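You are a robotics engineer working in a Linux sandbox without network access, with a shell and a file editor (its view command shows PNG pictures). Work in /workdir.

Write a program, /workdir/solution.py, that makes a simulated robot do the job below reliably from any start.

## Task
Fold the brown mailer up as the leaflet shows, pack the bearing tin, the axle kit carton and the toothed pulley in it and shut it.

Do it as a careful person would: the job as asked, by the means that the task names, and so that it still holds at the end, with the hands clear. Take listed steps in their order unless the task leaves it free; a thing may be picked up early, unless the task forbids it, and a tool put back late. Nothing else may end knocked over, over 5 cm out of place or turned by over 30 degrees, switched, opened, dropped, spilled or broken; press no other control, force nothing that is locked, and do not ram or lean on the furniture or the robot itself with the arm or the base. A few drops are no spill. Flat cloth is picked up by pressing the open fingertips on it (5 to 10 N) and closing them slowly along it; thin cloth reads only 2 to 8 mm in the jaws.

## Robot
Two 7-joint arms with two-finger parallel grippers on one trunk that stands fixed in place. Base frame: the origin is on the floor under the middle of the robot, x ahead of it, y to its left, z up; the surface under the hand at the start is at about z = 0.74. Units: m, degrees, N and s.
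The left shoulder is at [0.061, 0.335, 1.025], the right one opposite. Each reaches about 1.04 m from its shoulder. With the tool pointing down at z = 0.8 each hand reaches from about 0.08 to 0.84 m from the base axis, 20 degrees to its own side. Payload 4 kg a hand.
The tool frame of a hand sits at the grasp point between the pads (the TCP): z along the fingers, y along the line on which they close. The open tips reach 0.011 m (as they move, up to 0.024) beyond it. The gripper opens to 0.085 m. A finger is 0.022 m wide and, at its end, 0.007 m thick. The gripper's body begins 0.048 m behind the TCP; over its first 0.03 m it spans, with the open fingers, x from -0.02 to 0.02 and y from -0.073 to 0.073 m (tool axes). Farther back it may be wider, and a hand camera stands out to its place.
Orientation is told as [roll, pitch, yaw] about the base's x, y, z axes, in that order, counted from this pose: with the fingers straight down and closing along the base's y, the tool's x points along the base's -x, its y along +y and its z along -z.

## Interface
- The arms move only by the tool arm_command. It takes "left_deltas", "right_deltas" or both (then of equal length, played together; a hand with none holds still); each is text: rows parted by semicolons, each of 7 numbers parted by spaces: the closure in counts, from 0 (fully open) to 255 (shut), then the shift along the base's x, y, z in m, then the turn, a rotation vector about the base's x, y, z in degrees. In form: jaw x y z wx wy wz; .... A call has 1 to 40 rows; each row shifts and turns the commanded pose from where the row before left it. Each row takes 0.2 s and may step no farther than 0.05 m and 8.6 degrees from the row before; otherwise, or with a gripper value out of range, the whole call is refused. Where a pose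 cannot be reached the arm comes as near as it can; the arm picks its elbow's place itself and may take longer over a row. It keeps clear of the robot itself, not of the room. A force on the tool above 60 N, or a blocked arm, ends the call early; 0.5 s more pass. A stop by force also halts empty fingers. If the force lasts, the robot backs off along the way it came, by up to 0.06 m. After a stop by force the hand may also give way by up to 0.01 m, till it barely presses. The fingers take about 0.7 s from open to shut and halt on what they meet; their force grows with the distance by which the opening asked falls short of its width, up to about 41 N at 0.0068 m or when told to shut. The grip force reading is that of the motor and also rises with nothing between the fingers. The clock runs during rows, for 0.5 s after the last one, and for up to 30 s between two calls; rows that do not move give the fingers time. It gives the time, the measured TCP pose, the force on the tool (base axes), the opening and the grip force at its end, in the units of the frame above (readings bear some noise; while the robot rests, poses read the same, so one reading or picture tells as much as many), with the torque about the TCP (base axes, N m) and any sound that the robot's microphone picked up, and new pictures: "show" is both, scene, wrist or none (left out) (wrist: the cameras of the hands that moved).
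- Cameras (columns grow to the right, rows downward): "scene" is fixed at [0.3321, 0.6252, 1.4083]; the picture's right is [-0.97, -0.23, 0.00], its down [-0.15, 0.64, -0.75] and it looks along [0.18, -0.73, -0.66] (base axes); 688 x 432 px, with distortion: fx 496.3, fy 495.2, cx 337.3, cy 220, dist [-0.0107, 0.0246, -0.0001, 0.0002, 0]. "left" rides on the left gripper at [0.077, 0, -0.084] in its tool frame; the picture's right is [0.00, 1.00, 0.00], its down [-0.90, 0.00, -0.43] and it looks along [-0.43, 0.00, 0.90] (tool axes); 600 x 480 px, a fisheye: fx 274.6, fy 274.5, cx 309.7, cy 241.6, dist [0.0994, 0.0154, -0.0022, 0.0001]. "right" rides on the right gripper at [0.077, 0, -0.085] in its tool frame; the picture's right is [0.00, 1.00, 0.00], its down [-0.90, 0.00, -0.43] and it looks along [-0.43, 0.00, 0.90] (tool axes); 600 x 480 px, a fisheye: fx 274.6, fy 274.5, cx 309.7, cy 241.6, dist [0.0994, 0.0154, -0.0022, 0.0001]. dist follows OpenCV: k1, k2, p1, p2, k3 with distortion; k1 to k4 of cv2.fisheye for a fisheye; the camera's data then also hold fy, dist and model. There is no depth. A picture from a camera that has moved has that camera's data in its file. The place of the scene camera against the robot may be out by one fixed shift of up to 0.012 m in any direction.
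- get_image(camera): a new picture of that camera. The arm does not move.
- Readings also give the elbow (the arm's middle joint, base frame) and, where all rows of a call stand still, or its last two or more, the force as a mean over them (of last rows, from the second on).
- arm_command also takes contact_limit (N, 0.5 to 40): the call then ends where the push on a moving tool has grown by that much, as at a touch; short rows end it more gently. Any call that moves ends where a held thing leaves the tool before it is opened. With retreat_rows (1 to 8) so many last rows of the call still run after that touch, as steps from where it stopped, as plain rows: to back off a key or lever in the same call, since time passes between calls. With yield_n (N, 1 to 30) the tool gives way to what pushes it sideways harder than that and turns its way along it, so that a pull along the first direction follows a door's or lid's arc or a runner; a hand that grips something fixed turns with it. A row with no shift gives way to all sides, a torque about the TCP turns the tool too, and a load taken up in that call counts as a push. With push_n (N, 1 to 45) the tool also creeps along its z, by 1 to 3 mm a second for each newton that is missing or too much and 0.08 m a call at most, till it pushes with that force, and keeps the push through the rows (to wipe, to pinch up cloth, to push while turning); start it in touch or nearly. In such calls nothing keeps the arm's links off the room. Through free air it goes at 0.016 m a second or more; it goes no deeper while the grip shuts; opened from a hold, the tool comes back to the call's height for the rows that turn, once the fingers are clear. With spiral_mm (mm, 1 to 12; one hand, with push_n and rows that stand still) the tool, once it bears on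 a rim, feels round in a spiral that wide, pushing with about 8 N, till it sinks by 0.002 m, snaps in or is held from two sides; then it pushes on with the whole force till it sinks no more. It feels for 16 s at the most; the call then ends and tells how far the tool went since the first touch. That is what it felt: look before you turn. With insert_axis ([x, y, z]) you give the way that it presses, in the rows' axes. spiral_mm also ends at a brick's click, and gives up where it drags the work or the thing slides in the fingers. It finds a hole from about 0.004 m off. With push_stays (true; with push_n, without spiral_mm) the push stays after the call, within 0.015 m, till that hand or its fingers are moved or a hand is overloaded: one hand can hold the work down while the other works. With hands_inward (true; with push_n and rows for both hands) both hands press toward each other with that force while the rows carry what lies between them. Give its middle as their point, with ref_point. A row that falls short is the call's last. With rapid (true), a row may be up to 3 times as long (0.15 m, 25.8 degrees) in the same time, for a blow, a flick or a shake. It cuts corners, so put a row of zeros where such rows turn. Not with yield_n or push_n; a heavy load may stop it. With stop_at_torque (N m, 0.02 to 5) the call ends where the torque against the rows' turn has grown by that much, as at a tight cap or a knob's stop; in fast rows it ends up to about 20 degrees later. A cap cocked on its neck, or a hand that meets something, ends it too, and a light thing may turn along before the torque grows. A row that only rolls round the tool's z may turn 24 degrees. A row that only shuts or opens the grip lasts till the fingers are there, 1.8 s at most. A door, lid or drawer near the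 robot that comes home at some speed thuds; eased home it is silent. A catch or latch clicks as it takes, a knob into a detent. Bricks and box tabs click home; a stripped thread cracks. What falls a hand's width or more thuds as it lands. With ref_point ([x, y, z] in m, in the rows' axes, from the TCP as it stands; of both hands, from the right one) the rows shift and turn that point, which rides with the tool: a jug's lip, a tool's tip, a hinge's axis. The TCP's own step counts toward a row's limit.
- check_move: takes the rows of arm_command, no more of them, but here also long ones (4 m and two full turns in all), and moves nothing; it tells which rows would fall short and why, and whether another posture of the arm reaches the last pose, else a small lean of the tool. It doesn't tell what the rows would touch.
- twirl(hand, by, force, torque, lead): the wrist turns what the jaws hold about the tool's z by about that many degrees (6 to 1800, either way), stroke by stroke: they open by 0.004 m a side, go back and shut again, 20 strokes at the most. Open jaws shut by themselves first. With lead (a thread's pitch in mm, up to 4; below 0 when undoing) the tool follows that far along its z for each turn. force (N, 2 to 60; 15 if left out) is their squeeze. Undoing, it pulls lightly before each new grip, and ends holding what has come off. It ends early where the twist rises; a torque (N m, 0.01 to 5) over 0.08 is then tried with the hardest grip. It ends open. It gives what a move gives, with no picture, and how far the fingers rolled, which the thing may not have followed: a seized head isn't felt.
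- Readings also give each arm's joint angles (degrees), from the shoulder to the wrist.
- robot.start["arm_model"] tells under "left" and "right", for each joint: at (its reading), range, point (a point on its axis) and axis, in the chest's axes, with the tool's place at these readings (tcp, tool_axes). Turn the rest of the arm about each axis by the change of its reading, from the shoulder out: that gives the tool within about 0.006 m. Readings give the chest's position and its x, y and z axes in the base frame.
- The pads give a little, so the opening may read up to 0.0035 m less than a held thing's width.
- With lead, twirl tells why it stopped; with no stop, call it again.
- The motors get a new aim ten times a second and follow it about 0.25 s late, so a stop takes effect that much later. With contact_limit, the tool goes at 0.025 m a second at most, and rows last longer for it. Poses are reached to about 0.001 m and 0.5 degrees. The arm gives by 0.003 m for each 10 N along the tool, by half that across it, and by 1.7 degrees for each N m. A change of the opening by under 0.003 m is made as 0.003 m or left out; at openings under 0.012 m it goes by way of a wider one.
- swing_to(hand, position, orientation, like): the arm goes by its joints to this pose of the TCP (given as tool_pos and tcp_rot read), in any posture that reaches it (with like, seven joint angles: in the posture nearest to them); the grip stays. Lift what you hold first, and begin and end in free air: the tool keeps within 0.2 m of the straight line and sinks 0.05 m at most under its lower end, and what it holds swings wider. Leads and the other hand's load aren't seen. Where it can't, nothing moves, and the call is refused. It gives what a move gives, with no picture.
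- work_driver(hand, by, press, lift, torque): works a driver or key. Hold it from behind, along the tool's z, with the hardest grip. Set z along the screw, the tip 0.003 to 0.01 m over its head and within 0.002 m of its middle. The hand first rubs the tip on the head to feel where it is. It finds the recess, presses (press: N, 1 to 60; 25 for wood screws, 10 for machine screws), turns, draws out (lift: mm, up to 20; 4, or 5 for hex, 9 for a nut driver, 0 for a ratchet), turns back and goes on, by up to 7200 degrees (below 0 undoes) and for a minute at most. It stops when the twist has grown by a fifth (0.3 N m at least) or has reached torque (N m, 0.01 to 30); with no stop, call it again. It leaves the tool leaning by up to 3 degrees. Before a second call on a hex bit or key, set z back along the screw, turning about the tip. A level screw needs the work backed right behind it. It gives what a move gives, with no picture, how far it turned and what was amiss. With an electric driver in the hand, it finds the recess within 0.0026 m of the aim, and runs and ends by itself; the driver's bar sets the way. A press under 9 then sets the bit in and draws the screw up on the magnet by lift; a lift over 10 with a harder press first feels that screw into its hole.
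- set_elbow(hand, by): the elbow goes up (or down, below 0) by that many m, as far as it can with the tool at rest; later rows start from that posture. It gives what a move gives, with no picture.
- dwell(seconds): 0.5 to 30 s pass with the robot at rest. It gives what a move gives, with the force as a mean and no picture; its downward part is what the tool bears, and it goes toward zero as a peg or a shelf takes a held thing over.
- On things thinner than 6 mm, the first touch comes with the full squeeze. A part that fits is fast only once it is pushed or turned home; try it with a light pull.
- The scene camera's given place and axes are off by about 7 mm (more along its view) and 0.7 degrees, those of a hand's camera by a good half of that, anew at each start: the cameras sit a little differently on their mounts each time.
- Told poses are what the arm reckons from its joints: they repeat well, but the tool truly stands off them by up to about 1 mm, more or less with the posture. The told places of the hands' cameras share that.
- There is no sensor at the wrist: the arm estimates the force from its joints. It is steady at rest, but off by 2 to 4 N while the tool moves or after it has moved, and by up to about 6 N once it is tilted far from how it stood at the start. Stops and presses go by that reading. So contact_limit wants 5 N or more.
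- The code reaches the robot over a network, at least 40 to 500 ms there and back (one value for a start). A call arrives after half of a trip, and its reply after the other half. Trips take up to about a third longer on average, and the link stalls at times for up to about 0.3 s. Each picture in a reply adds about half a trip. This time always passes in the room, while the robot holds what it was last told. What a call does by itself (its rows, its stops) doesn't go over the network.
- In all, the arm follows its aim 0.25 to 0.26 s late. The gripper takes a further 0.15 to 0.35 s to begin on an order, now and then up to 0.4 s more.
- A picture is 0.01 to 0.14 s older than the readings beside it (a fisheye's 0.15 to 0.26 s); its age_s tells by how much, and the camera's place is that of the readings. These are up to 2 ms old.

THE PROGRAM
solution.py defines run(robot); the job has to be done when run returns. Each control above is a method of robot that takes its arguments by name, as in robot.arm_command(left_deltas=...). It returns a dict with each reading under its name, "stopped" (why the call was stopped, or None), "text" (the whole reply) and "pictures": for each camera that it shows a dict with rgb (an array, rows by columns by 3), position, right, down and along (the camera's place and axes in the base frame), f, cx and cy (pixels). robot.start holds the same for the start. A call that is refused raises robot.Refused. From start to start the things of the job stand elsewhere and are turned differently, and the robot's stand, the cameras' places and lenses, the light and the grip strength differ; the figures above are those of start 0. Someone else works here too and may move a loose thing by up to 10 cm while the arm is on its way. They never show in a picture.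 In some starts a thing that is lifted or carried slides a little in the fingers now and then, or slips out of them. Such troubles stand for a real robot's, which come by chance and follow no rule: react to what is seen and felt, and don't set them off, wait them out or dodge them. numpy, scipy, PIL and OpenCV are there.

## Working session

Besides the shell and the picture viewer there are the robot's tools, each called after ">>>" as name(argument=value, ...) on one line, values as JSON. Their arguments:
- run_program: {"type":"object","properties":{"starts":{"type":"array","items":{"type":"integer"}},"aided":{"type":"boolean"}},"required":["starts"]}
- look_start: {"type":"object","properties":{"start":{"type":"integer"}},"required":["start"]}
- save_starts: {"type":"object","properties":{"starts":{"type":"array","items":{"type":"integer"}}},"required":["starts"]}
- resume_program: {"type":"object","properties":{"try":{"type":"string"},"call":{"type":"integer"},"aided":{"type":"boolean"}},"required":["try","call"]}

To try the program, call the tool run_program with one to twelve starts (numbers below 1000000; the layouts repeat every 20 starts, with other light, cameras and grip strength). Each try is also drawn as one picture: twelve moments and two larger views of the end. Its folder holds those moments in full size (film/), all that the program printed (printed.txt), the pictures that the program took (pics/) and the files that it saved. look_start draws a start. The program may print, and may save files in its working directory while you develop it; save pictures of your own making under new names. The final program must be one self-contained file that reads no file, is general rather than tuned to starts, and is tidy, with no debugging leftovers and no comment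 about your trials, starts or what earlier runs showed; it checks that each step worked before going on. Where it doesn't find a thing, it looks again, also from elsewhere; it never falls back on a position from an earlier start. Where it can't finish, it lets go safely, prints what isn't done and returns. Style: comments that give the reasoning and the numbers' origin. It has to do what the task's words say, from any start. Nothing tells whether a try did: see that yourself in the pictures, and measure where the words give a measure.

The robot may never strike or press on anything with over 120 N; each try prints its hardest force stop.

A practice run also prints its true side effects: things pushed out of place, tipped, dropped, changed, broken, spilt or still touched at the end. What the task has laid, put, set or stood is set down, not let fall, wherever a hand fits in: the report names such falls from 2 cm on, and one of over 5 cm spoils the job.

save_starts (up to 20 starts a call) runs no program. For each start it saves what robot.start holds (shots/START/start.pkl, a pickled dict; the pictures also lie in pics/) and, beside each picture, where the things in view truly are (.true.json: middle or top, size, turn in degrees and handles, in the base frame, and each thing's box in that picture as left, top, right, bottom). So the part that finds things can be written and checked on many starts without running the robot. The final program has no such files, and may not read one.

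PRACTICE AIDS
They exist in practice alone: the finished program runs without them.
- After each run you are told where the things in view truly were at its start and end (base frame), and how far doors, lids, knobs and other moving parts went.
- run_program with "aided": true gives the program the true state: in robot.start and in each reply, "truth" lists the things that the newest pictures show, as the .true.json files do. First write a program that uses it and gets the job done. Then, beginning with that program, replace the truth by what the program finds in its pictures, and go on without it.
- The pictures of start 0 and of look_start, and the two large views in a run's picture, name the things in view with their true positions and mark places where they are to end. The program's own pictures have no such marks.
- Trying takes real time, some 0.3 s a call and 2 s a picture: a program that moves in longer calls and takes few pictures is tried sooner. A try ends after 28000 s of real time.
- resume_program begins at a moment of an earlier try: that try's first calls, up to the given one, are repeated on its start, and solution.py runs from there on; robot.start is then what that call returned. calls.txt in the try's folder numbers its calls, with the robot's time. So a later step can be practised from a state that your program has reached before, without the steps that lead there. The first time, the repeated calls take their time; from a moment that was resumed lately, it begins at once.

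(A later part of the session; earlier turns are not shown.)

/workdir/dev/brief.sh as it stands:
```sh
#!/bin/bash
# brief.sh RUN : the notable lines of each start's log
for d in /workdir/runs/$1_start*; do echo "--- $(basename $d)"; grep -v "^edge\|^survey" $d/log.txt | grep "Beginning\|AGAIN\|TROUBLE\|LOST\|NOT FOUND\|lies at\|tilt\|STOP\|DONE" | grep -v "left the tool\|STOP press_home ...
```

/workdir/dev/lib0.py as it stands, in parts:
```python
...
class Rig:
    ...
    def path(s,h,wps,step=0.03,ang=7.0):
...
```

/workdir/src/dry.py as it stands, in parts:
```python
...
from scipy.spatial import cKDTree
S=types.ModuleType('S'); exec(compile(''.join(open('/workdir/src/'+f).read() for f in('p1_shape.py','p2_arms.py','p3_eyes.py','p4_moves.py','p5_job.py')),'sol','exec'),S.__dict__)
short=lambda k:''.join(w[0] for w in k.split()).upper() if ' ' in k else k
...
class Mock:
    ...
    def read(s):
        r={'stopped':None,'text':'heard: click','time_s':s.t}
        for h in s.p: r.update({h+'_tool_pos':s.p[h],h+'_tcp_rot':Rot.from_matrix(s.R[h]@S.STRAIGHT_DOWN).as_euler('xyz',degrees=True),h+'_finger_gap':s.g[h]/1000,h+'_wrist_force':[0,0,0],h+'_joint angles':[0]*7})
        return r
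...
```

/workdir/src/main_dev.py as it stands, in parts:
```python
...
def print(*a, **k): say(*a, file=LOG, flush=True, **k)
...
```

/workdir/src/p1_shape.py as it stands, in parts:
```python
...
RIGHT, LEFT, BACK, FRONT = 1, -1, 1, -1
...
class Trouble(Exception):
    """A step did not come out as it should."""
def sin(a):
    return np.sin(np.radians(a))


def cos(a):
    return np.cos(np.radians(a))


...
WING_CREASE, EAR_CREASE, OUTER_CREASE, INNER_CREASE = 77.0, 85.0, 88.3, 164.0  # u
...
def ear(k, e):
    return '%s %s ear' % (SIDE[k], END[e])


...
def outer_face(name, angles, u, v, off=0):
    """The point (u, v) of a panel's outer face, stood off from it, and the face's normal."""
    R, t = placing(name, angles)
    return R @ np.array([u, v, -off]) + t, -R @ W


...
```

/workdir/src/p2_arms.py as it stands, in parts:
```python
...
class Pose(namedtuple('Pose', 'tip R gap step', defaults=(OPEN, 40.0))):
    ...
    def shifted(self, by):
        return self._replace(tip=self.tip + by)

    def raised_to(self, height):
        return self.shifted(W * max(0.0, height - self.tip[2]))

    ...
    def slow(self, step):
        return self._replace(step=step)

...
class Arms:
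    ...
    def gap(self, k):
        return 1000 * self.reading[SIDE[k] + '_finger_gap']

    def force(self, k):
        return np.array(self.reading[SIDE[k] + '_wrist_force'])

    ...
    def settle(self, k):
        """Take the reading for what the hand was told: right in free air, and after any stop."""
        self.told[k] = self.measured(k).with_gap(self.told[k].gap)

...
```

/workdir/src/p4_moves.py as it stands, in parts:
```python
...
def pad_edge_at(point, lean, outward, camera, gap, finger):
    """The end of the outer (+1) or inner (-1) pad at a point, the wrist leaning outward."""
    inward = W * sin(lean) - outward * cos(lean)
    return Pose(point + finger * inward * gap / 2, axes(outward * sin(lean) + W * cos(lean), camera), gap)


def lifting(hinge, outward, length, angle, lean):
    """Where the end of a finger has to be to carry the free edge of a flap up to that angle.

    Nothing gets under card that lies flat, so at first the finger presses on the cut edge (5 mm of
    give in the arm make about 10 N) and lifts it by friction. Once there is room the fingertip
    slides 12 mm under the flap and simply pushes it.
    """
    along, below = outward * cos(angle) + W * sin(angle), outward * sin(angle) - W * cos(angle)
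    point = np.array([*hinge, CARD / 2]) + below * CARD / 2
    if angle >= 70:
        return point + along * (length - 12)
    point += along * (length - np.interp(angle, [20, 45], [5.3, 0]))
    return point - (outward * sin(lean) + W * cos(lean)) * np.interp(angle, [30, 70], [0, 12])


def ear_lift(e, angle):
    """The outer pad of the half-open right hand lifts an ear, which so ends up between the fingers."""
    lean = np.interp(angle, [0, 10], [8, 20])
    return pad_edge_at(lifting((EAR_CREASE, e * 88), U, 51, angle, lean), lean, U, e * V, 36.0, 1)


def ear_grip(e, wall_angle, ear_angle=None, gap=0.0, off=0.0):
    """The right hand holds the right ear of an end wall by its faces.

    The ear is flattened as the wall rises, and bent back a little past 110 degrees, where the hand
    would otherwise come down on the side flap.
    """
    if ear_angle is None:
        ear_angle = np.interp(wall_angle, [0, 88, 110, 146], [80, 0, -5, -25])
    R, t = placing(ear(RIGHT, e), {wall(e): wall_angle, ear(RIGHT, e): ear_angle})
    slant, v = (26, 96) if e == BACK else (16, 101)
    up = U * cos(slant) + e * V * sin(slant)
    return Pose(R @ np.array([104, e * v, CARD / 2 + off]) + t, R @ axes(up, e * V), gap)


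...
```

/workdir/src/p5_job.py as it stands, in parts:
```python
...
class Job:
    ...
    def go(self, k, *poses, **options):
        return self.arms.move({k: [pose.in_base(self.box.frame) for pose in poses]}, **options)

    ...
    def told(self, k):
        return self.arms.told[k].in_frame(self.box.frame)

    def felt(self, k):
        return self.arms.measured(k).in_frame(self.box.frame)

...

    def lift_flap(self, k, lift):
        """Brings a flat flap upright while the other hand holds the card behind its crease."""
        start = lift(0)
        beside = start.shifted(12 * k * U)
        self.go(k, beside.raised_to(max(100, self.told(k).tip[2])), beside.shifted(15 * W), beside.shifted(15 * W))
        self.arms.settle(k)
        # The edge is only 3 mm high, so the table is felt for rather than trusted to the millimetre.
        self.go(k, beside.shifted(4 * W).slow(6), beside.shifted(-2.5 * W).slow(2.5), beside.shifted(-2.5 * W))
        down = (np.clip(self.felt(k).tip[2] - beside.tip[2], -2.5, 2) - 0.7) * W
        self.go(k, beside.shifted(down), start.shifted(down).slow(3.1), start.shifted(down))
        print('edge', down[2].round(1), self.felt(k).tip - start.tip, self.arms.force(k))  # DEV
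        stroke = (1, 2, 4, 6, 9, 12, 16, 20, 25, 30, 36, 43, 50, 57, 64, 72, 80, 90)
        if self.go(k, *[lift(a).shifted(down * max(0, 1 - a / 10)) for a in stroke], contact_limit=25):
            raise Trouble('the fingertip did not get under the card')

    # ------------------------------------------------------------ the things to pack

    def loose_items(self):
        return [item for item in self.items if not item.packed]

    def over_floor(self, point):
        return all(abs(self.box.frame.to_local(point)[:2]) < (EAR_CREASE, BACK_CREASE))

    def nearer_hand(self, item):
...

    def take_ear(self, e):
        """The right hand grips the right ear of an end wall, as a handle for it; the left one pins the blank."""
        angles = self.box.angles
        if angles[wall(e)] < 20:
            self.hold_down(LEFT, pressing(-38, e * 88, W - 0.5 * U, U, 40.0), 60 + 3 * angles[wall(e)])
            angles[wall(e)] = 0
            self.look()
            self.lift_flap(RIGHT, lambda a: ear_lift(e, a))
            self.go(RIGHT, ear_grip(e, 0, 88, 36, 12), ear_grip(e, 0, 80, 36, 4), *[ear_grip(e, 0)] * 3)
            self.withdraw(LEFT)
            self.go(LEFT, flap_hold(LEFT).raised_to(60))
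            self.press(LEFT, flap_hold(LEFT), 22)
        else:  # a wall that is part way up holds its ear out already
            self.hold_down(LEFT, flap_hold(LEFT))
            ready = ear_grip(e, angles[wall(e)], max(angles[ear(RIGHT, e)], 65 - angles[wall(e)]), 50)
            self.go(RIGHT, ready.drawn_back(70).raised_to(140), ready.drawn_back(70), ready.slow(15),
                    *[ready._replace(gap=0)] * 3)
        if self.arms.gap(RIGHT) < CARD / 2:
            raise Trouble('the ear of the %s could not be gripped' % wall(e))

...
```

```bash
cd /workdir; grep -l "STOP lift_flap" runs/*/log.txt; grep -h -B1 -A2 "STOP lift_flap" runs/*/log.txt | cut -c1-1000; ls runs/043_start56/pics | tr '\n' ' ' | cut -c1-900
```

```text
runs/040_start49/log.txt
edge -0.5 [4.5 0.4 0.3] [-1.2 -6.5  3.2]
  #82 STOP lift_flap<take_ear time_s: 188.3; left_tool_pos: [0.3796, 0.0422, 0.7683]; left_tcp_rot: [0.0, 26.2, 91.0]; left_wrist_force: [-0.1, 0.8, 2.7]; left_ft_torque: [-0.01, -0.13, 0.35]; left_finger_gap: 0.0399; left_grasp_force: 0.4; left_joint angles: [2.6, 45.0, -31.9, 124.2, -24.8, 4.1, 89.5]; left_elbow: [0.3551, 0.3231, 1.325]; right_tool_pos: [0.3838, -0.0934, 0.8152]; right_tcp_rot: [18.9, 0.4, 1.0]; right_wrist_force: [-1.6, -0.7, -1.8]; right_ft_torque: [0.15, -0.37, -0.25]; right_finger_gap: 0.0486; right_grasp_force: 0.1; right_joint angles: [-14.5, 44.2, -54.5, 121.4, 42.9, 26.3, 114.7]; right_elbow: [0.3379, -0.4101, 1.3299]; right joints allow a turn about the tool's z of: [360.0, -90.0]; chest position: [-0.0001, 0.0002, 1.0248]; chest axes: [[1.0, 0.0, 0.0], [0.0, 1.0, 0.0], [0.0, 0.0, 1.0]]; stops so far: 1, the hardest at 60 N; stopped in row 18 (right hand): the force on the tool passed its limit at 60 N (the readings are from after the stop); the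 commanded po
AGAIN a move ended early: stopped in row 18 (right hand): the force on the tool passed its limit at 60 N (the readings are from after the stop); the commanded pose is now the measured one
  #84 STOP set_down<let_go time_s: 195.0; left_tool_pos: [0.3796, 0.042, 0.7684]; left_tcp_rot: [-0.1, 26.3, 91.0]; left_wrist_force: [0.0, -0.1, 1.0]; left_ft_torque: [-0.04, -0.17, 0.34]; left_finger_gap: 0.0399; left_grasp_force: 0.5; left_joint angles: [2.4, 45.1, -32.0, 124.3, -24.8, 3.9, 89.6]; left_elbow: [0.3562, 0.3239, 1.3242]; right_tool_pos: [0.3855, -0.2012, 0.769]; right_tcp_rot: [19.0, 0.2, 1.0]; right_wrist_force: [-2.5, 1.0, 1.0]; right_ft_torque: [0.08, -0.22, -0.23]; right_finger_gap: 0.036; right_grasp_force: 0.0; right_joint angles: [-30.1, 49.4, -50.6, 127.6, 52.3, 21.7, 123.5]; right_elbow: [0.3289, -0.495, 1.3032]; right joints allow a turn about the tool's z of: [360.0, -70.0]; chest position: [-0.0001, 0.0002, 1.0248]; chest axes: [[1.0, 0.0, 0.0], [0.0, 1.0, 0.0], [0.0, 0.0, 1.0]]; stops so far: 1, the hardest at 60 N; stopped in row 21 (right hand): the force on the tool changed by as much as was asked; the commanded pose now lies on the row's line, as far a
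000_left.json 000_left.png 000_right.json 000_right.png 000_scene.json 000_scene.png 005_right.json 005_right.png 006_left.json 006_left.png 009_right.json 009_right.png 010_left.json 010_left.png 013_right.json 013_right.png 014_left.json 014_left.png 018_right.json 018_right.png 027_right.json 027_right.png 030_right.json 030_right.png 039_right.json 039_right.png 043_right.json 043_right.png 044_left.json 044_left.png 050_right.json 050_right.png 051_left.json 051_left.png 053_right.json 053_right.png 054_left.json 054_left.png 057_right.json 057_right.png 058_left.json 058_left.png 061_right.json 061_right.png 062_left.json 062_left.png 082_left.json 082_left.png 087_right.json 087_right.png 088_left.json 088_left.png 091_right.json 091_right.png 092_left.json 092_left.png 094_right.json 094_right.png 095_left.json 095_left.png 099_right.json 099_right.png 100_left.json 100_left.png 
```

```bash
cd /workdir/src; cat > /tmp/e.py <<'EOF'
from sub import sub
s=open('p4_moves.py').read()
a=s.index('def lifting('); b=s.index('def ear_grip(')
s=s[:a]+'''def ear_lift(e, angle, press=0.0, under=0.0):
    """The outer pad of the half-open right hand on the cut edge of an ear, which so ends up between the fingers.

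    The pad is aimed `press` nearer the crease than the edge is, and its end `under` below the edge.
    """
    lean = np.interp(angle, [0, 10], [8, 20])
    edge, _ = outer_face(ear(RIGHT, e), {ear(RIGHT, e): angle}, EAR_CREASE + 51 - press, e * 88)
    slope = min(lean, 90 - angle)  # along the pad, or along the ear once that is the steeper
    return pad_edge_at(edge - under * (U * sin(slope) + W * cos(slope)), lean, U, e * V, 36.0, 1)


'''+s[b:]
open('p4_moves.py','w').write(s)
s=open('p5_job.py').read()
a=s.index('    def lift_flap('); b=s.index('    # ------------------------------------------------------------ the things to pack')
s=s[:a]+s[b:]
s=s.replace('''    def take_ear(self, e):''','''    def lift_ear(self, e):
        """Brings a flat right ear upright while the left hand holds the card behind its crease.

        Nothing gets under card that lies flat, so at first the finger presses on the cut edge (5 mm of
        give in the arm make about 10 N) and lifts it by friction. Let go at 43 degrees the ear springs
        back to 18, which leaves room for the fingertip to get 12 mm under it and simply push.
        """
        start = ear_lift(e, 0, 5.3)
        beside = start.shifted(12 * U)
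        self.go(RIGHT, beside.raised_to(max(100, self.told(RIGHT).tip[2])), *[beside.shifted(15 * W)] * 2)
        self.arms.settle(RIGHT)
        # The edge is only 3 mm high, so the table is felt for rather than trusted to the millimetre.
        self.go(RIGHT, beside.shifted(4 * W).slow(6), beside.shifted(-2.5 * W).slow(2.5), beside.shifted(-2.5 * W))
        down = (np.clip(self.felt(RIGHT).tip[2] - beside.tip[2], -2.5, 2) - 0.7) * W
        self.go(RIGHT, beside.shifted(down), start.shifted(down).slow(3.1), start.shifted(down))
        print('edge', down[2].round(1), self.felt(RIGHT).tip - start.tip, self.arms.force(RIGHT))  # DEV
        by_friction = [ear_lift(e, a, np.interp(a, [20, 43], [5.3, 3])).shifted(down * max(0, 1 - a / 10))
                       for a in (1, 2, 4, 6, 9, 12, 16, 20, 25, 30, 36, 43, 43)]
        from_under = [ear_lift(e, a, under=12).slow(7) for a in range(16, 91, 6)]
        between = [ear_lift(e, 43, -8).slow(8), ear_lift(e, 25, -8).slow(8), from_under[0].shifted(10 * U)]
        if self.go(RIGHT, *by_friction, *between, *from_under, contact_limit=25):
            raise Trouble('the fingertip did not get under the card')
        print('lifted', self.arms.gap(RIGHT), self.arms.force(RIGHT))  # DEV

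    def take_ear(self, e):''')
s=s.replace("self.lift_flap(RIGHT, lambda a: ear_lift(e, a))","self.lift_ear(e)")
open('p5_job.py','w').write(s)
EOF
python3 -c "import sys; sys.path.insert(0,'.'); exec(open('/tmp/e.py').read())"
python3 - <<'EOF'
import types,numpy as np
np.set_printoptions(precision=1,suppress=True)
def load(d):
    S=types.ModuleType('S'); exec(''.join(open(d+f).read() for f in('p1_shape.py','p2_arms.py','p3_eyes.py','p4_moves.py')),S.__dict__); return S
A,B=load('/tmp/before/'),load('/workdir/src/')
for a,p,u in((0,5.3,0),(9,5.3,0),(20,5.3,0),(72,0,12),(90,0,12)): print(A.ear_lift(-1,a).tip,B.ear_lift(-1,a,p,u).tip)
EOF
timeout 500 python3 dry.py 10 2 3 2>&1 | tail -22; ./build.sh 0:3
```

```text
[112.9 -88.    2.5] [112.9 -88.    2.5]
[113.3 -88.   13. ] [113.3 -88.   13. ]
[111.5 -88.   21.9] [111.5 -88.   21.9]
[ 81.6 -88.   44.3] [ 81.6 -88.   44.3]
[ 69.6 -88.   46.7] [ 69.6 -88.   46.7]
== find the things
== raise the back wall
edge -3.2 [ 0.    0.   -3.18] [0 0 0]
lifted 36.08470588235295 [0 0 0]
   take_ear<raise_wall 8 HANDS=21@2
   carry_back<raise_wall 2 r RBE=2/foll@1
== raise the front wall
edge -3.2 [ 0.    0.   -3.18] [0 0 0]
lifted 36.08470588235295 [0 0 0]
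   take_ear<raise_wall 8 HANDS=16@2
time 202.20000000000005
```

>>> run_program(starts=[56,60,62,63], aided=true)

```text
start 56: the program ran to its end; ended at 253 s after 104 calls; force stops 0; side effects: none; picture: runs/044_start56/film.png
truly, at the start (base frame, m): brown mailer middle [0.49, 0.0, 0.741], turned -126.0 degrees; bearing tin middle [0.486, 0.337, 0.748], turned -76.0 degrees; brown mailer inside top [0.493, -0.003, 0.743], turned -126.0 degrees; axle kit carton middle [0.486, -0.285, 0.748], turned 93.0 degrees; toothed pulley middle [0.567, -0.293, 0.748], turned -72.0 degrees; brown mailer right back ear middle [0.497, -0.142, 0.741], turned to 0.0 degrees (shut 90.0, open 0.0); brown mailer right lid wing middle [0.574, -0.19, 0.741], turned to 0.0 degrees (shut 90.0, open 0.0); brown mailer right inner wall middle [0.373, -0.16, 0.741], turned to 0.0 degrees (shut 90.0, open 0.0); brown mailer right wall top middle [0.395, -0.13, 0.741], turned to 0.0 degrees (shut 90.0, open 0.0); brown mailer right outer wall middle [0.417, -0.1, 0.741], turned to -0.0 degrees (shut 90.0, open 0.0); brown mailer lid middle [0.635, -0.107, 0.741], turned to -0.0 degrees (shut 90.0, open 0.0); brown mailer back wall middle [0.563, -0.054, 0.741], turned to -0.0 degrees (shut 90.0, open 0.0); brown mailer left front ear middle [0.483, 0.141, 0.741], turned to -0.0 degrees (shut 90.0, open 0.0); brown mailer tuck flap middle [0.704, -0.158, 0.741], turned to -0.0 degrees (shut 90.0, open 0.0); brown mailer front wall middle [0.417, 0.053, 0.741], turned to 0.0 degrees (shut 90.0, open 0.0); brown mailer right front ear middle [0.352, -0.036, 0.741], turned to -0.0 degrees (shut 90.0, open 0.0)
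truly, at the end (base frame, m): brown mailer middle [0.473, 0.001, 0.741], turned -91.0 degrees; bearing tin middle [0.486, 0.337, 0.748], turned -76.0 degrees; brown mailer inside top [0.477, 0.001, 0.743], turned -91.0 degrees; axle kit carton middle [0.441, -0.38, 0.748], turned 99.0 degrees; toothed pulley middle [0.561, -0.36, 0.748], turned -72.0 degrees; brown mailer left lid wing middle [0.547, 0.103, 0.864], turned to 0.1 degrees (shut 90.0, open 0.0); brown mailer right lid wing middle [0.543, -0.103, 0.864], turned to 0.0 degrees (shut 90.0, open 0.0); brown mailer left inner wall middle [0.477, 0.2, 0.742], turned to 0.8 degrees (shut 90.0, open 0.0); brown mailer left front ear middle [0.413, 0.113, 0.774], turned to -6.7 degrees (shut 90.0, open 0.0); brown mailer left wall top middle [0.476, 0.162, 0.742], turned to 0.5 degrees (shut 90.0, open 0.0); brown mailer right inner wall middle [0.469, -0.197, 0.743], turned to -0.0 degrees (shut 90.0, open 0.0); brown mailer right wall top middle [0.47, -0.159, 0.742], turned to -0.0 degrees (shut 90.0, open 0.0); brown mailer right front ear middle [0.413, -0.107, 0.775], turned to 1.2 degrees (shut 90.0, open 0.0); brown mailer left back ear middle [0.539, 0.11, 0.774], turned to -7.7 degrees (shut 90.0, open 0.0); brown mailer left outer wall middle [0.475, 0.124, 0.742], turned to 0.0 degrees (shut 90.0, open 0.0); brown mailer right back ear middle [0.531, -0.11, 0.774], turned to 0.1 degrees (shut 90.0, open 0.0)
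truly, parts that move: brown mailer right back ear turns from 90 (shut) to 0 (open) degrees: 0 at the start, -25.7 to 89.3 on the way, 0.1 at the end; brown mailer right lid wing turns from 90 (shut) to 0 (open) degrees: 0 at the start, 0 to 0 on the way, 0 at the end; brown mailer right inner wall turns from 90 (shut) to 0 (open) degrees: 0 at the start, 0 to 0 on the way, -0 at the end; brown mailer right wall top turns from 90 (shut) to 0 (open) degrees: 0 at the start, 0 to 0 on the way, -0 at the end; brown mailer right outer wall turns from 90 (shut) to 0 (open) degrees: -0 at the start, -0 to 0.9 on the way, 0.7 at the end; brown mailer lid turns from 90 (shut) to 0 (open) degrees: -0 at the start, -0 to -0 on the way, 0 at the end; brown mailer back wall turns from 90 (shut) to 0 (open) degrees: -0 at the start, -0 to 144.5 on the way, 82.6 at the end; brown mailer left front ear turns from 90 (shut) to 0 (open) degrees: -0 at the start, -17.7 to 1 on the way, -6.7 at the end
DONE

start 60: the program ran to its end; ended at 246 s after 95 calls; force stops 0; side effects: none; picture: runs/044_start60/film.png
truly, at the start (base frame, m): brown mailer middle [0.5, -0.044, 0.741], turned -119.0 degrees; bearing tin middle [0.429, 0.243, 0.748], turned -124.0 degrees; brown mailer inside top [0.503, -0.046, 0.743], turned -119.0 degrees; axle kit carton middle [0.413, -0.395, 0.748], turned -99.0 degrees; toothed pulley middle [0.521, -0.379, 0.748], turned -81.0 degrees; brown mailer left outer wall middle [0.56, 0.063, 0.741], turned to -0.0 degrees (shut 90.0, open 0.0); brown mailer right lid wing middle [0.606, -0.222, 0.741], turned to 0.0 degrees (shut 90.0, open 0.0); brown mailer left wall top middle [0.579, 0.096, 0.741], turned to 0.0 degrees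 (shut 90.0, open 0.0); brown mailer left front ear middle [0.476, 0.096, 0.741], turned to -0.0 degrees (shut 90.0, open 0.0); brown mailer right back ear middle [0.523, -0.184, 0.741], turned to 0.0 degrees (shut 90.0, open 0.0); brown mailer left inner wall middle [0.597, 0.129, 0.741], turned to 0.0 degrees (shut 90.0, open 0.0); brown mailer left back ear middle [0.632, 0.008, 0.741], turned to 0.0 degrees (shut 90.0, open 0.0); brown mailer right inner wall middle [0.402, -0.216, 0.741], turned to 0.0 degrees (shut 90.0, open 0.0); brown mailer right wall top middle [0.42, -0.184, 0.741], turned to 0.0 degrees (shut 90.0, open 0.0); brown mailer front wall middle [0.421, 0.001, 0.741], turned to 0.0 degrees (shut 90.0, open 0.0); brown mailer right outer wall middle [0.439, -0.151, 0.741], turned to -0.0 degrees (shut 90.0, open 0.0)
truly, at the end (base frame, m): brown mailer middle [0.471, 0.002, 0.741], turned -90.0 degrees; bearing tin middle [0.42, 0.341, 0.748], turned -125.0 degrees; brown mailer inside top [0.475, 0.002, 0.743], turned -90.0 degrees; axle kit carton middle [0.413, -0.395, 0.748], turned -99.0 degrees; toothed pulley middle [0.521, -0.379, 0.748], turned -81.0 degrees; brown mailer left lid wing middle [0.545, 0.105, 0.864], turned to 0.1 degrees (shut 90.0, open 0.0); brown mailer right lid wing middle [0.545, -0.101, 0.864], turned to 0.0 degrees (shut 90.0, open 0.0); brown mailer left inner wall middle [0.471, 0.2, 0.742], turned to 0.4 degrees (shut 90.0, open 0.0); brown mailer right inner wall middle [0.471, -0.196, 0.743], turned to -0.0 degrees (shut 90.0, open 0.0); brown mailer left wall top middle [0.471, 0.163, 0.742], turned to 0.0 degrees (shut 90.0, open 0.0); brown mailer left front ear middle [0.409, 0.112, 0.774], turned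 to -7.4 degrees (shut 90.0, open 0.0); brown mailer right wall top middle [0.471, -0.159, 0.742], turned to 0.0 degrees (shut 90.0, open 0.0); brown mailer right front ear middle [0.412, -0.108, 0.775], turned to 0.3 degrees (shut 90.0, open 0.0); brown mailer left back ear middle [0.535, 0.112, 0.774], turned to -7.7 degrees (shut 90.0, open 0.0); brown mailer right back ear middle [0.532, -0.108, 0.774], turned to -0.7 degrees (shut 90.0, open 0.0); brown mailer left outer wall middle [0.471, 0.125, 0.742], turned to 0.0 degrees (shut 90.0, open 0.0)
truly, parts that move: brown mailer left outer wall turns from 90 (shut) to 0 (open) degrees: -0 at the start, -1.5 to 0.1 on the way, 0 at the end; brown mailer right lid wing turns from 90 (shut) to 0 (open) degrees: 0 at the start, 0 to 0 on the way, 0 at the end; brown mailer left wall top turns from 90 (shut) to 0 (open) degrees: 0 at the start, -0.5 to 0.7 on the way, 0 at the end; brown mailer left front ear turns from 90 (shut) to 0 (open) degrees: -0 at the start, -18.3 to 0.9 on the way, -7.4 at the end; brown mailer right back ear turns from 90 (shut) to 0 (open) degrees: 0 at the start, -25.8 to 87.2 on the way, -0.7 at the end; brown mailer left inner wall turns from 90 (shut) to 0 (open) degrees: 0 at the start, 0 to 0.8 on the way, 0.4 at the end; brown mailer left back ear turns from 90 (shut) to 0 (open) degrees: 0 at the start, -18.9 to 0.1 on the way, -7.7 at the end; brown mailer right inner wall turns from 90 (shut) to 0 (open) degrees: 0 at the start, 0 to 0 on the way, -0 at the end
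DONE

start 62: the program ran to its end; ended at 252 s after 102 calls; force stops 0; side effects: none; picture: runs/044_start62/film.png
truly, at the start (base frame, m): brown mailer middle [0.481, 0.004, 0.741], turned -150.0 degrees; bearing tin middle [0.411, 0.343, 0.748], turned -89.0 degrees; brown mailer inside top [0.483, 0.001, 0.743], turned -150.0 degrees; axle kit carton middle [0.368, -0.308, 0.748], turned 84.0 degrees; toothed pulley middle [0.45, -0.321, 0.748], turned -100.0 degrees; brown mailer right lid wing middle [0.482, -0.203, 0.741], turned to 0.0 degrees (shut 90.0, open 0.0); brown mailer right back ear middle [0.43, -0.128, 0.741], turned to 0.0 degrees (shut 90.0, open 0.0); brown mailer tuck flap middle [0.614, -0.227, 0.741], turned to -0.0 degrees (shut 90.0, open 0.0); brown mailer lid middle [0.571, -0.153, 0.741], turned to -0.0 degrees (shut 90.0, open 0.0); brown mailer back wall middle [0.527, -0.075, 0.741], turned to -0.0 degrees (shut 90.0, open 0.0); brown mailer front wall middle [0.436, 0.083, 0.741], turned to 0.0 degrees (shut 90.0, open 0.0); brown mailer left front ear middle [0.533, 0.137, 0.741], turned to -0.0 degrees (shut 90.0, open 0.0); brown mailer right outer wall middle [0.375, -0.057, 0.741], turned to -0.0 degrees (shut 90.0, open 0.0); brown mailer right wall top middle [0.342, -0.076, 0.741], turned to 0.0 degrees (shut 90.0, open 0.0); brown mailer right front ear middle [0.341, 0.027, 0.741], turned to -0.0 degrees (shut 90.0, open 0.0); brown mailer right inner wall middle [0.31, -0.094, 0.741], turned to 0.0 degrees (shut 90.0, open 0.0)
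truly, at the end (base frame, m): brown mailer middle [0.471, 0.002, 0.741], turned -90.0 degrees; bearing tin middle [0.411, 0.343, 0.748], turned -89.0 degrees; brown mailer inside top [0.475, 0.002, 0.743], turned -90.0 degrees; axle kit carton middle [0.36, -0.4, 0.748], turned 84.0 degrees; toothed pulley middle [0.461, -0.361, 0.748], turned -100.0 degrees; brown mailer left lid wing middle [0.545, 0.104, 0.864], turned to 0.1 degrees (shut 90.0, open 0.0); brown mailer right lid wing middle [0.544, -0.101, 0.864], turned to 0.1 degrees (shut 90.0, open 0.0); brown mailer left inner wall middle [0.472, 0.2, 0.742], turned to 0.5 degrees (shut 90.0, open 0.0); brown mailer left wall top middle [0.472, 0.163, 0.742], turned to 0.2 degrees (shut 90.0, open 0.0); brown mailer left front ear middle [0.41, 0.113, 0.774], turned to -7.2 degrees (shut 90.0, open 0.0); brown mailer right inner wall middle [0.469, -0.196, 0.743], turned to -0.0 degrees (shut 90.0, open 0.0); brown mailer right wall top middle [0.469, -0.159, 0.742], turned to -0.0 degrees (shut 90.0, open 0.0); brown mailer left back ear middle [0.536, 0.112, 0.774], turned to -8.0 degrees (shut 90.0, open 0.0); brown mailer right front ear middle [0.411, -0.107, 0.775], turned to 0.9 degrees (shut 90.0, open 0.0); brown mailer left outer wall middle [0.472, 0.125, 0.742], turned to 0.0 degrees (shut 90.0, open 0.0); brown mailer right back ear middle [0.531, -0.108, 0.774], turned to -0.4 degrees (shut 90.0, open 0.0)
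truly, parts that move: brown mailer right lid wing turns from 90 (shut) to 0 (open) degrees: 0 at the start, 0 to 0.1 on the way, 0.1 at the end; brown mailer right back ear turns from 90 (shut) to 0 (open) degrees: 0 at the start, -26.1 to 87.7 on the way, -0.4 at the end; brown mailer tuck flap turns from 90 (shut) to 0 (open) degrees: -0 at the start, -0.8 to -0 on the way, -0.8 at the end; brown mailer lid turns from 90 (shut) to 0 (open) degrees: -0 at the start, -0.5 to 0.1 on the way, -0.5 at the end; brown mailer back wall turns from 90 (shut) to 0 (open) degrees: -0 at the start, -0 to 144.7 on the way, 82.2 at the end; brown mailer front wall turns from 90 (shut) to 0 (open) degrees: 0 at the start, 0 to 142.6 on the way, 86.3 at the end; brown mailer left front ear turns from 90 (shut) to 0 (open) degrees: -0 at the start, -18.2 to 0.6 on the way, -7.2 at the end; brown mailer right outer wall turns from 90 (shut) to 0 (open) degrees: -0 at the start, -0 to 0.8 on the way, 0.6 at the end
DONE

start 63: the program ran to its end; ended at 282 s after 111 calls; force stops 0; side effects: none; picture: runs/044_start63/film.png
truly, at the start (base frame, m): brown mailer middle [0.493, 0.084, 0.741], turned -62.0 degrees; bearing tin middle [0.465, 0.377, 0.748], turned -74.0 degrees; brown mailer inside top [0.496, 0.086, 0.743], turned -62.0 degrees; axle kit carton middle [0.469, -0.22, 0.748], turned -49.0 degrees; toothed pulley middle [0.568, -0.251, 0.748], turned -108.0 degrees; brown mailer left lid wing middle [0.602, 0.261, 0.741], turned to 0.0 degrees (shut 90.0, open 0.0); brown mailer left back ear middle [0.519, 0.224, 0.741], turned to 0.0 degrees (shut 90.0, open 0.0); brown mailer left wall top middle [0.416, 0.226, 0.741], turned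 to 0.0 degrees (shut 90.0, open 0.0); brown mailer left inner wall middle [0.398, 0.259, 0.741], turned to 0.0 degrees (shut 90.0, open 0.0); brown mailer left outer wall middle [0.434, 0.193, 0.741], turned to -0.0 degrees (shut 90.0, open 0.0); brown mailer lid middle [0.652, 0.17, 0.741], turned to -0.0 degrees (shut 90.0, open 0.0); brown mailer back wall middle [0.573, 0.128, 0.741], turned to -0.0 degrees (shut 90.0, open 0.0); brown mailer right inner wall middle [0.587, -0.09, 0.741], turned to 0.0 degrees (shut 90.0, open 0.0); brown mailer right front ear middle [0.467, -0.055, 0.741], turned to -0.0 degrees (shut 90.0, open 0.0); brown mailer tuck flap middle [0.727, 0.211, 0.741], turned to -0.0 degrees (shut 90.0, open 0.0); brown mailer right wall top middle [0.57, -0.057, 0.741], turned to 0.0 degrees (shut 90.0, open 0.0)
truly, at the end (base frame, m): brown mailer middle [0.471, 0.001, 0.741], turned -91.0 degrees; bearing tin middle [0.465, 0.377, 0.748], turned -74.0 degrees; brown mailer inside top [0.475, 0.001, 0.743], turned -91.0 degrees; axle kit carton middle [0.44, -0.38, 0.748], turned -49.0 degrees; toothed pulley middle [0.56, -0.362, 0.748], turned -107.0 degrees; brown mailer left lid wing middle [0.545, 0.102, 0.864], turned to 0.1 degrees (shut 90.0, open 0.0); brown mailer right lid wing middle [0.543, -0.103, 0.864], turned to 0.0 degrees (shut 90.0, open 0.0); brown mailer left inner wall middle [0.474, 0.199, 0.742], turned to 0.3 degrees (shut 90.0, open 0.0); brown mailer left wall top middle [0.473, 0.162, 0.742], turned to 0.0 degrees (shut 90.0, open 0.0); brown mailer right inner wall middle [0.469, -0.197, 0.743], turned to 0.2 degrees (shut 90.0, open 0.0); brown mailer left front ear middle [0.411, 0.111, 0.774], turned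 to -7.6 degrees (shut 90.0, open 0.0); brown mailer right wall top middle [0.469, -0.16, 0.742], turned to -0.2 degrees (shut 90.0, open 0.0); brown mailer right front ear middle [0.412, -0.109, 0.775], turned to 1.3 degrees (shut 90.0, open 0.0); brown mailer left back ear middle [0.537, 0.11, 0.774], turned to -8.1 degrees (shut 90.0, open 0.0); brown mailer left outer wall middle [0.473, 0.124, 0.742], turned to 0.1 degrees (shut 90.0, open 0.0); brown mailer right back ear middle [0.531, -0.11, 0.774], turned to -1.5 degrees (shut 90.0, open 0.0)
truly, parts that move: brown mailer left lid wing turns from 90 (shut) to 0 (open) degrees: 0 at the start, 0 to 0.1 on the way, 0.1 at the end; brown mailer left back ear turns from 90 (shut) to 0 (open) degrees: 0 at the start, -19.5 to 0.1 on the way, -8.1 at the end; brown mailer left wall top turns from 90 (shut) to 0 (open) degrees: 0 at the start, -0.4 to 0.3 on the way, 0 at the end; brown mailer left inner wall turns from 90 (shut) to 0 (open) degrees: 0 at the start, 0 to 0.6 on the way, 0.3 at the end; brown mailer left outer wall turns from 90 (shut) to 0 (open) degrees: -0 at the start, -0.6 to 0.3 on the way, 0.1 at the end; brown mailer lid turns from 90 (shut) to 0 (open) degrees: -0 at the start, -0 to -0 on the way, 0 at the end; brown mailer back wall turns from 90 (shut) to 0 (open) degrees: -0 at the start, -0 to 144.7 on the way, 82.5 at the end; brown mailer right inner wall turns from 90 (shut) to 0 (open) degrees: 0 at the start, 0 to 0.3 on the way, 0.2 at the end
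DONE
```

```bash
cd /workdir; dev/brief.sh 044; grep -h "^edge\|^lifted\|Beginning" runs/044*/log.txt; for s in 56 60 62 63; do sed -n 45,100p runs/044_start$s/calls.txt | awk '{d=$2-p; p=$2; if ($4!="get_image" && d>6 && NR>1) printf "%s:%.1f ", $1, d} END {print ""}'; done
```

```text
--- 044_start56
DONE t=253 | 
--- 044_start60
DONE t=245 | 
--- 044_start62
DONE t=252 | 
--- 044_start63
DONE t=281 | 
edge -0.7 [ 6.3 -0.1  0.2] [-1.2 -6.3  3.4]
lifted 36.8 [ 1.1 -1.5 -0.6]
edge -0.5 [ 5.4  0.6 -0.1] [ 1.1 -7.5  4.8]
lifted 36.0 [ 0.6 -0.5 -1.2]
edge -0.4 [6.  0.1 0.3] [-2.1 -9.2  2.3]
lifted 36.0 [-0.3 -2.4  0.4]
edge -0.9 [ 4.9  0.8 -0.2] [-1.7 -9.   3.6]
lifted 36.0 [-0.7 -3.  -0.2]
edge -0.0 [5.5 0.5 0.6] [ 0.4 -9.2  4.1]
lifted 36.3 [ 3.  -3.1  1.2]
edge -0.2 [5.3 0.6 0.4] [ 2.  -8.5  1.8]
lifted 36.3 [ 1.8 -1.7 -0.2]
edge -0.3 [4.8 0.7 0.4] [-0.2 -7.6  3.6]
lifted 36.7 [ 0.3 -1.9  1.1]
edge -0.5 [4.5 0.2 0.5] [ 1.7 -8.3  7.5]
lifted 36.0 [ 0.5 -2.2  1.1]
55:8.3 62:7.1 63:20.7 85:8.3 92:6.8 93:20.7 
51:6.9 52:20.7 65:6.2 75:8.3 82:7.0 83:20.7 92:9.9 
53:8.2 60:6.8 61:20.6 83:8.5 90:6.9 91:20.6 99:11.0 
62:8.4 69:7.0 70:20.8 92:8.7 99:7.1 100:20.8 
```

```bash
cd /workdir/src; ./final.sh; cp ../solution.py final_044.py; mkdir -p keep044; cp p?_*.py keep044/
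sed -n 40,84p dry.py; python3 - <<'EOF'
import pickle
for s in range(48,56):
    d=pickle.load(open(f'/workdir/runs/040_start{s}/log.pkl','rb'))['states']; print(s,d[11]['call'],d[11]['t'],d[12]['t'])
EOF
sed -n '/== 11/,$p' ../runs/040_start50/log.txt | cut -c1-200; grep -n "" ../runs/040_start50/joints.txt | tail -32 | cut -c1-200
```

```text
unused def run
1707 ../solution.py
        return r
    def swing_to(s,hand,position,orientation,like): s.p[hand]=np.array(position); s.R[hand]=Rot.from_euler('xyz',orientation,degrees=True).as_matrix()@S.STRAIGHT_DOWN; return s.read()
    def arm_command(s,left_deltas=None,right_deltas=None,**kw):
        f=sys._getframe(1); st=[]
        while f.f_code.co_name!='<module>':
            if f.f_code.co_name not in('move','go','go_both','<lambda>','attempt','call'): st.append(f.f_code.co_name)
            f=f.f_back
        rows={h:[list(map(float,r.split())) for r in d.split(';')] for h,d in (('left',left_deltas),('right',right_deltas)) if d}
        n=len(next(iter(rows.values()))); worst={}; s.t+=.2*n+.8
        def note(key,val,txt):
            if key not in worst or val<worst[key][0]: worst[key]=(val,txt)
        for i in range(n):
            for h,v in rows.items():
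                r=v[i]; assert np.linalg.norm(r[1:4])<=.05 and np.linalg.norm(r[4:])<=8.6,r
                s.p[h]=s.p[h]+r[1:4]; s.R[h]=Rot.from_rotvec(np.radians(r[4:])).as_matrix()@s.R[h]; s.g[h]=min(85,85.2*(1-r[0]/255))
            F=job.box.frame or S.Frame(2000,0,0); P={h:s.pose(h).in_frame(F) for h in s.p}
            for h in rows:
                k=1 if h=='right' else -1; d=S.stretch(k,s.pose(h)); hd=S.heading_of(k,s.R[h])
                if d<260 or d>705: note(h[0]+' stretch',d,'%.0f'%d)
                if hd<-15 or hd>290: note(h[0]+' heading',hd,'%.0f'%hd)
                if P[h].tip[2]<330 and st[0]!='square_up':
                    for d,part,thing in C.clearance(P[h],job.box.angles):
                        if d<7 and (part not in('pad','back') or st[0] in('put_in','drag','withdraw','lies_inside') and thing!='table'): note(h[0]+' '+short(thing),d,'%.0f/%s@%d'%(d,part,i))
            if np.linalg.norm(P['left'].tip-P['right'].tip)<450:
                d=cKDTree(np.vstack(list(C.world(P['left']).values()))).query(np.vstack(list(C.world(P['right']).values()))[::3])[0].min()
                if d<30: note('HANDS',d,'%.0f@%d'%(d,i))
        if worst: print('  ','<'.join(st[:2]),n,' '.join(k+'='+v[1] for k,v in worst.items()))
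        r=s.read()
        if 'raise_wall' in st and s.g['right']<2: r['right_finger_gap']=.0032
        if st[0] in('take_front_wall','fold_wing'):
            for h in rows: r[h+'_finger_gap']=max(r[h+'_finger_gap'],.0032 if st[0][0]=='t' else .0052)
        if st[0] in('pick','park','put_in'):
            for h in rows: r[h+'_finger_gap']+=.009*(s.g[h]<45)
        return r
m=Mock(); job=S.Job(m)
for i,(name,step) in enumerate(job.steps()):
    if i==first>1:
        job.box.frame=job.workplace
        for it,p in zip(job.items,((420,370,0),(430,-400,0),(540,-370,0))): it.frame=S.Frame(*p)
        A=job.box.angles
        if first>=4: A.update({'back wall':84,'front wall':86})
        if first>=6: A.update({n:95 for n in S.PANELS if 'ear' in n}); A.update({'back wall':86,'front wall':72})
        if first>=8: A.update({n:90 for n in S.PANELS if 'ear' in n or 'wall' in n}); A['lid']=2
    if i==0 or first<=i<=last: print('==',name); step()
print('time',m.t)
== 11 shut the lid t=641 call=276
#278 get_ready<shut 0% (474 -0 -91) err -1.0 -2.4 -0.3 
#280 shut 0% (474 -0 -91) err -1.1 -2.4 -0.3 
#282 shut 0% (474 -1 -91) err -0.9 -1.8 -0.2 
wing gap 7.0
#287 look_at_lid<shut 0% (475 3 -91) err 0.0 -1.7 0.1 LLW=180/172
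#293 look_at_lid<shut 0% (479 2 -89) err -0.1 -1.4 -0.4 BW=90/90 RLW=95/92
#296 look_at_lid<tuck_in 1% (479 2 -89) err -0.0 -1.1 0.6 lid=44/44
#303 look_at_lid<tuck_in 0% (480 2 -89) err -0.8 -1.5 0.3 lid=70/68 TF=104/105
lid [  7.  -39.1  68.3] [-3.  -4.1  9.5]
#313 press_lid<shut 0% (480 8 -90) err -0.6 -2.2 0.0 lid=90 TF=90 LLW=100/103
DONE t=753
178:268 arm_command put_in<pack [-52  55 -65 108   4  42  88] [ 264  604 1271] [-2  0  2] [ 10  51 -46  96  40  43 108] [ 380 -284 1295] [-2 -2  1]
179:269 arm_command put_in<pack [-52  55 -65 108   4  42  88] [ 264  604 1271] [-2  0  2] [ 11  54 -43  96  42  40 107] [ 392 -272 1277] [-2 -2  1]
180:270 arm_command put_in<pack [-52  55 -65 108   4  42  88] [ 264  604 1271] [-2 -1  2] [  5  45 -52  94  35  52 113] [ 353 -314 1326] [ 0 -2  0]
181:271 arm_command withdraw<put_in [-52  55 -65 108   4  42  88] [ 264  604 1270] [-3  0  2] [-50  48 -57 112 -10  40 100] [ 252 -576 1307] [-2 -2  3]
182:274 arm_command lies_inside<pack [-52  55 -65 108   4  42  88] [ 264  604 1271] [-2 -1  3] [-23  44 -57 115 -16  20  84] [ 322 -452 1331] [-1  1  1]
183:276 arm_command withdraw<lies_inside [-52  55 -65 108   4  42  88] [ 264  604 1271] [-2  0  2] [-50  48 -57 111  -9  40 100] [ 253 -573 1309] [-3  1  4]
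184:279 arm_command shut [-52  55 -65 108   4  42  88] [ 264  604 1271] [-1  0  2] [  1  38 -51  98  36  60 114] [ 313 -333 1361] [0 0 0]
185:281 arm_command shut [-52  55 -65 108   4  42  88] [ 264  604 1271] [-1  0  2] [  5  45 -44 104  45  48 107] [ 354 -309 1325] [-2 -2  2]
186:283 arm_command fold_wing<shut [-41  87 -71  98  -2  34 102] [ 372  612 1051] [-5  3  2] [  6  45 -44 104  44  48 106] [ 354 -309 1325] [-1 -3  0]
187:284 arm_command fold_wing<shut [-42  85 -71  97  -4  36 103] [ 366  616 1065] [-3 -6  4] [  6  45 -44 103  45  48 107] [ 355 -309 1324] [-1  1  2]
188:285 arm_command shut [-42  85 -71  97  -4  36 103] [ 365  617 1065] [-2 -2  5] [  5  45 -44 104  45  48 107] [ 354 -310 1325] [-1 -1  1]
189:286 arm_command withdraw<look_at_lid [-42  85 -71  97  -4  36 103] [ 365  617 1065] [-3 -2  6] [-49  47 -55 111 -12  40 102] [ 254 -565 1315] [-2 -2  1]
190:288 arm_command fold_wing<shut [-42  85 -71  97  -4  36 103] [ 365  617 1064] [-5 -1  6] [-40  82 -64 101 -20  31 118] [ 373 -603 1092] [ 0 -3  2]
191:289 arm_command fold_wing<shut [-42  86 -71  97  -4  36 103] [ 366  617 1064] [-4  0  6] [-41  80 -64 100 -20  34 117] [ 366 -608 1104] [-1  2  2]
192:290 dwell wait<shut [-42  86 -71  97  -4  36 103] [ 366  617 1064] [-4  0  6] [-41  80 -64 100 -20  34 117] [ 366 -608 1104] [-1  1  2]
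193:291 arm_command shut [-42  86 -71  97  -4  36 103] [ 365  617 1064] [-4  0  6] [-54  76 -62  98 -17  49 117] [ 293 -664 1131] [-2  1  1]
194:292 arm_command withdraw<look_at_lid [-42  86 -71  97  -4  36 103] [ 365  617 1064] [-4  0  6] [-48  47 -55 111 -12  40 102] [ 257 -564 1314] [-3  0  1]
195:294 arm_command tuck_in<shut [-51  97 -74 118  21  11 132] [314 663 978] [-2 -1  8] [-48  47 -55 111 -12  40 102] [ 257 -564 1314] [-3  0  1]
196:295 arm_command withdraw<look_at_lid [-51  97 -74 118  21  11 132] [314 662 978] [-2 -1  8] [-47  49 -54 108 -11  43 102] [ 266 -565 1307] [-3  0  1]
197:297 arm_command tuck_in<shut [-51  97 -74 118  21  10 132] [314 662 980] [-1 -3  5] [ 35  29 -18 119  72  20  62] [ 226 -219 1395] [-4  2  3]
198:298 arm_command tuck_in<shut [-55 105 -72 121  35   5 145] [288 668 919] [-1 -2  5] [ 47  30  -7 123  94  16  35] [ 209 -179 1388] [-4  1  0]
199:299 arm_command tuck_in<shut [-55 106 -72 121  35   6 145] [287 668 918] [-2  1  6] [ 28  22 -32 118  54  28  77] [ 197 -265 1418] [-3  0 -1]
200:300 arm_command tuck_in<shut [-56 108 -71 121  38   6 148] [278 667 898] [-1 -1  8] [ 28  22 -32 118  54  28  77] [ 197 -265 1417] [-3  0 -2]
201:301 arm_command withdraw<tuck_in [-56 108 -71 121  38   6 148] [278 667 898] [-2  0  8] [-48  49 -56 108  -8  42 100] [ 265 -570 1303] [-2  1  3]
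202:304 arm_command press_lid<shut [-56 108 -71 121  38   6 149] [278 667 898] [-4  0  8] [  1  40 -51 103  37  40 113] [ 329 -332 1348] [-2 -3  3]
203:305 arm_command press_lid<shut [-68 108 -73 122  34  18 152] [203 706 900] [-3 -1  1] [  1  40 -51 103  37  40 113] [ 329 -332 1348] [-1 -3  2]
204:306 arm_command withdraw<press_lid [-52  53 -63 110   0  40  91] [ 256  597 1284] [-1 -2  2] [  1  40 -51 103  37  40 113] [ 329 -332 1349] [-2 -2  2]
205:307 arm_command press_lid<shut [-52  53 -63 110   0  40  92] [ 256  597 1284] [-1 -2  2] [  4  42 -47 107  41  34 109] [ 340 -318 1339] [ 0 -2  4]
206:308 arm_command bear_down<press_lid [-52  53 -63 110   0  40  92] [ 256  597 1284] [-1 -2  2] [  5  43 -46 107  41  33 109] [ 343 -315 1336] [-2 -3  8]
207:309 dwell wait<press_lid [-52  53 -63 110   0  40  92] [ 256  597 1284] [-1 -2  2] [  5  43 -46 107  41  34 109] [ 343 -315 1335] [-3 -4 10]
208:310 arm_command withdraw<press_lid [-52  53 -63 110   0  40  92] [ 256  597 1284] [-2 -1  2] [-47  51 -56 107  -7  43  99] [ 273 -571 1296] [ 0 -2  0]
209:311 dwell wait<press_lid [-52  53 -63 110   0  40  92] [ 256  597 1284] [-2 -1  2] [-47  50 -56 107  -7  43  99] [ 273 -571 1296] [ 0 -2  0]Traceback (most recent call last):
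  File "<stdin>", line 3, in <module>
KeyError: 12
```

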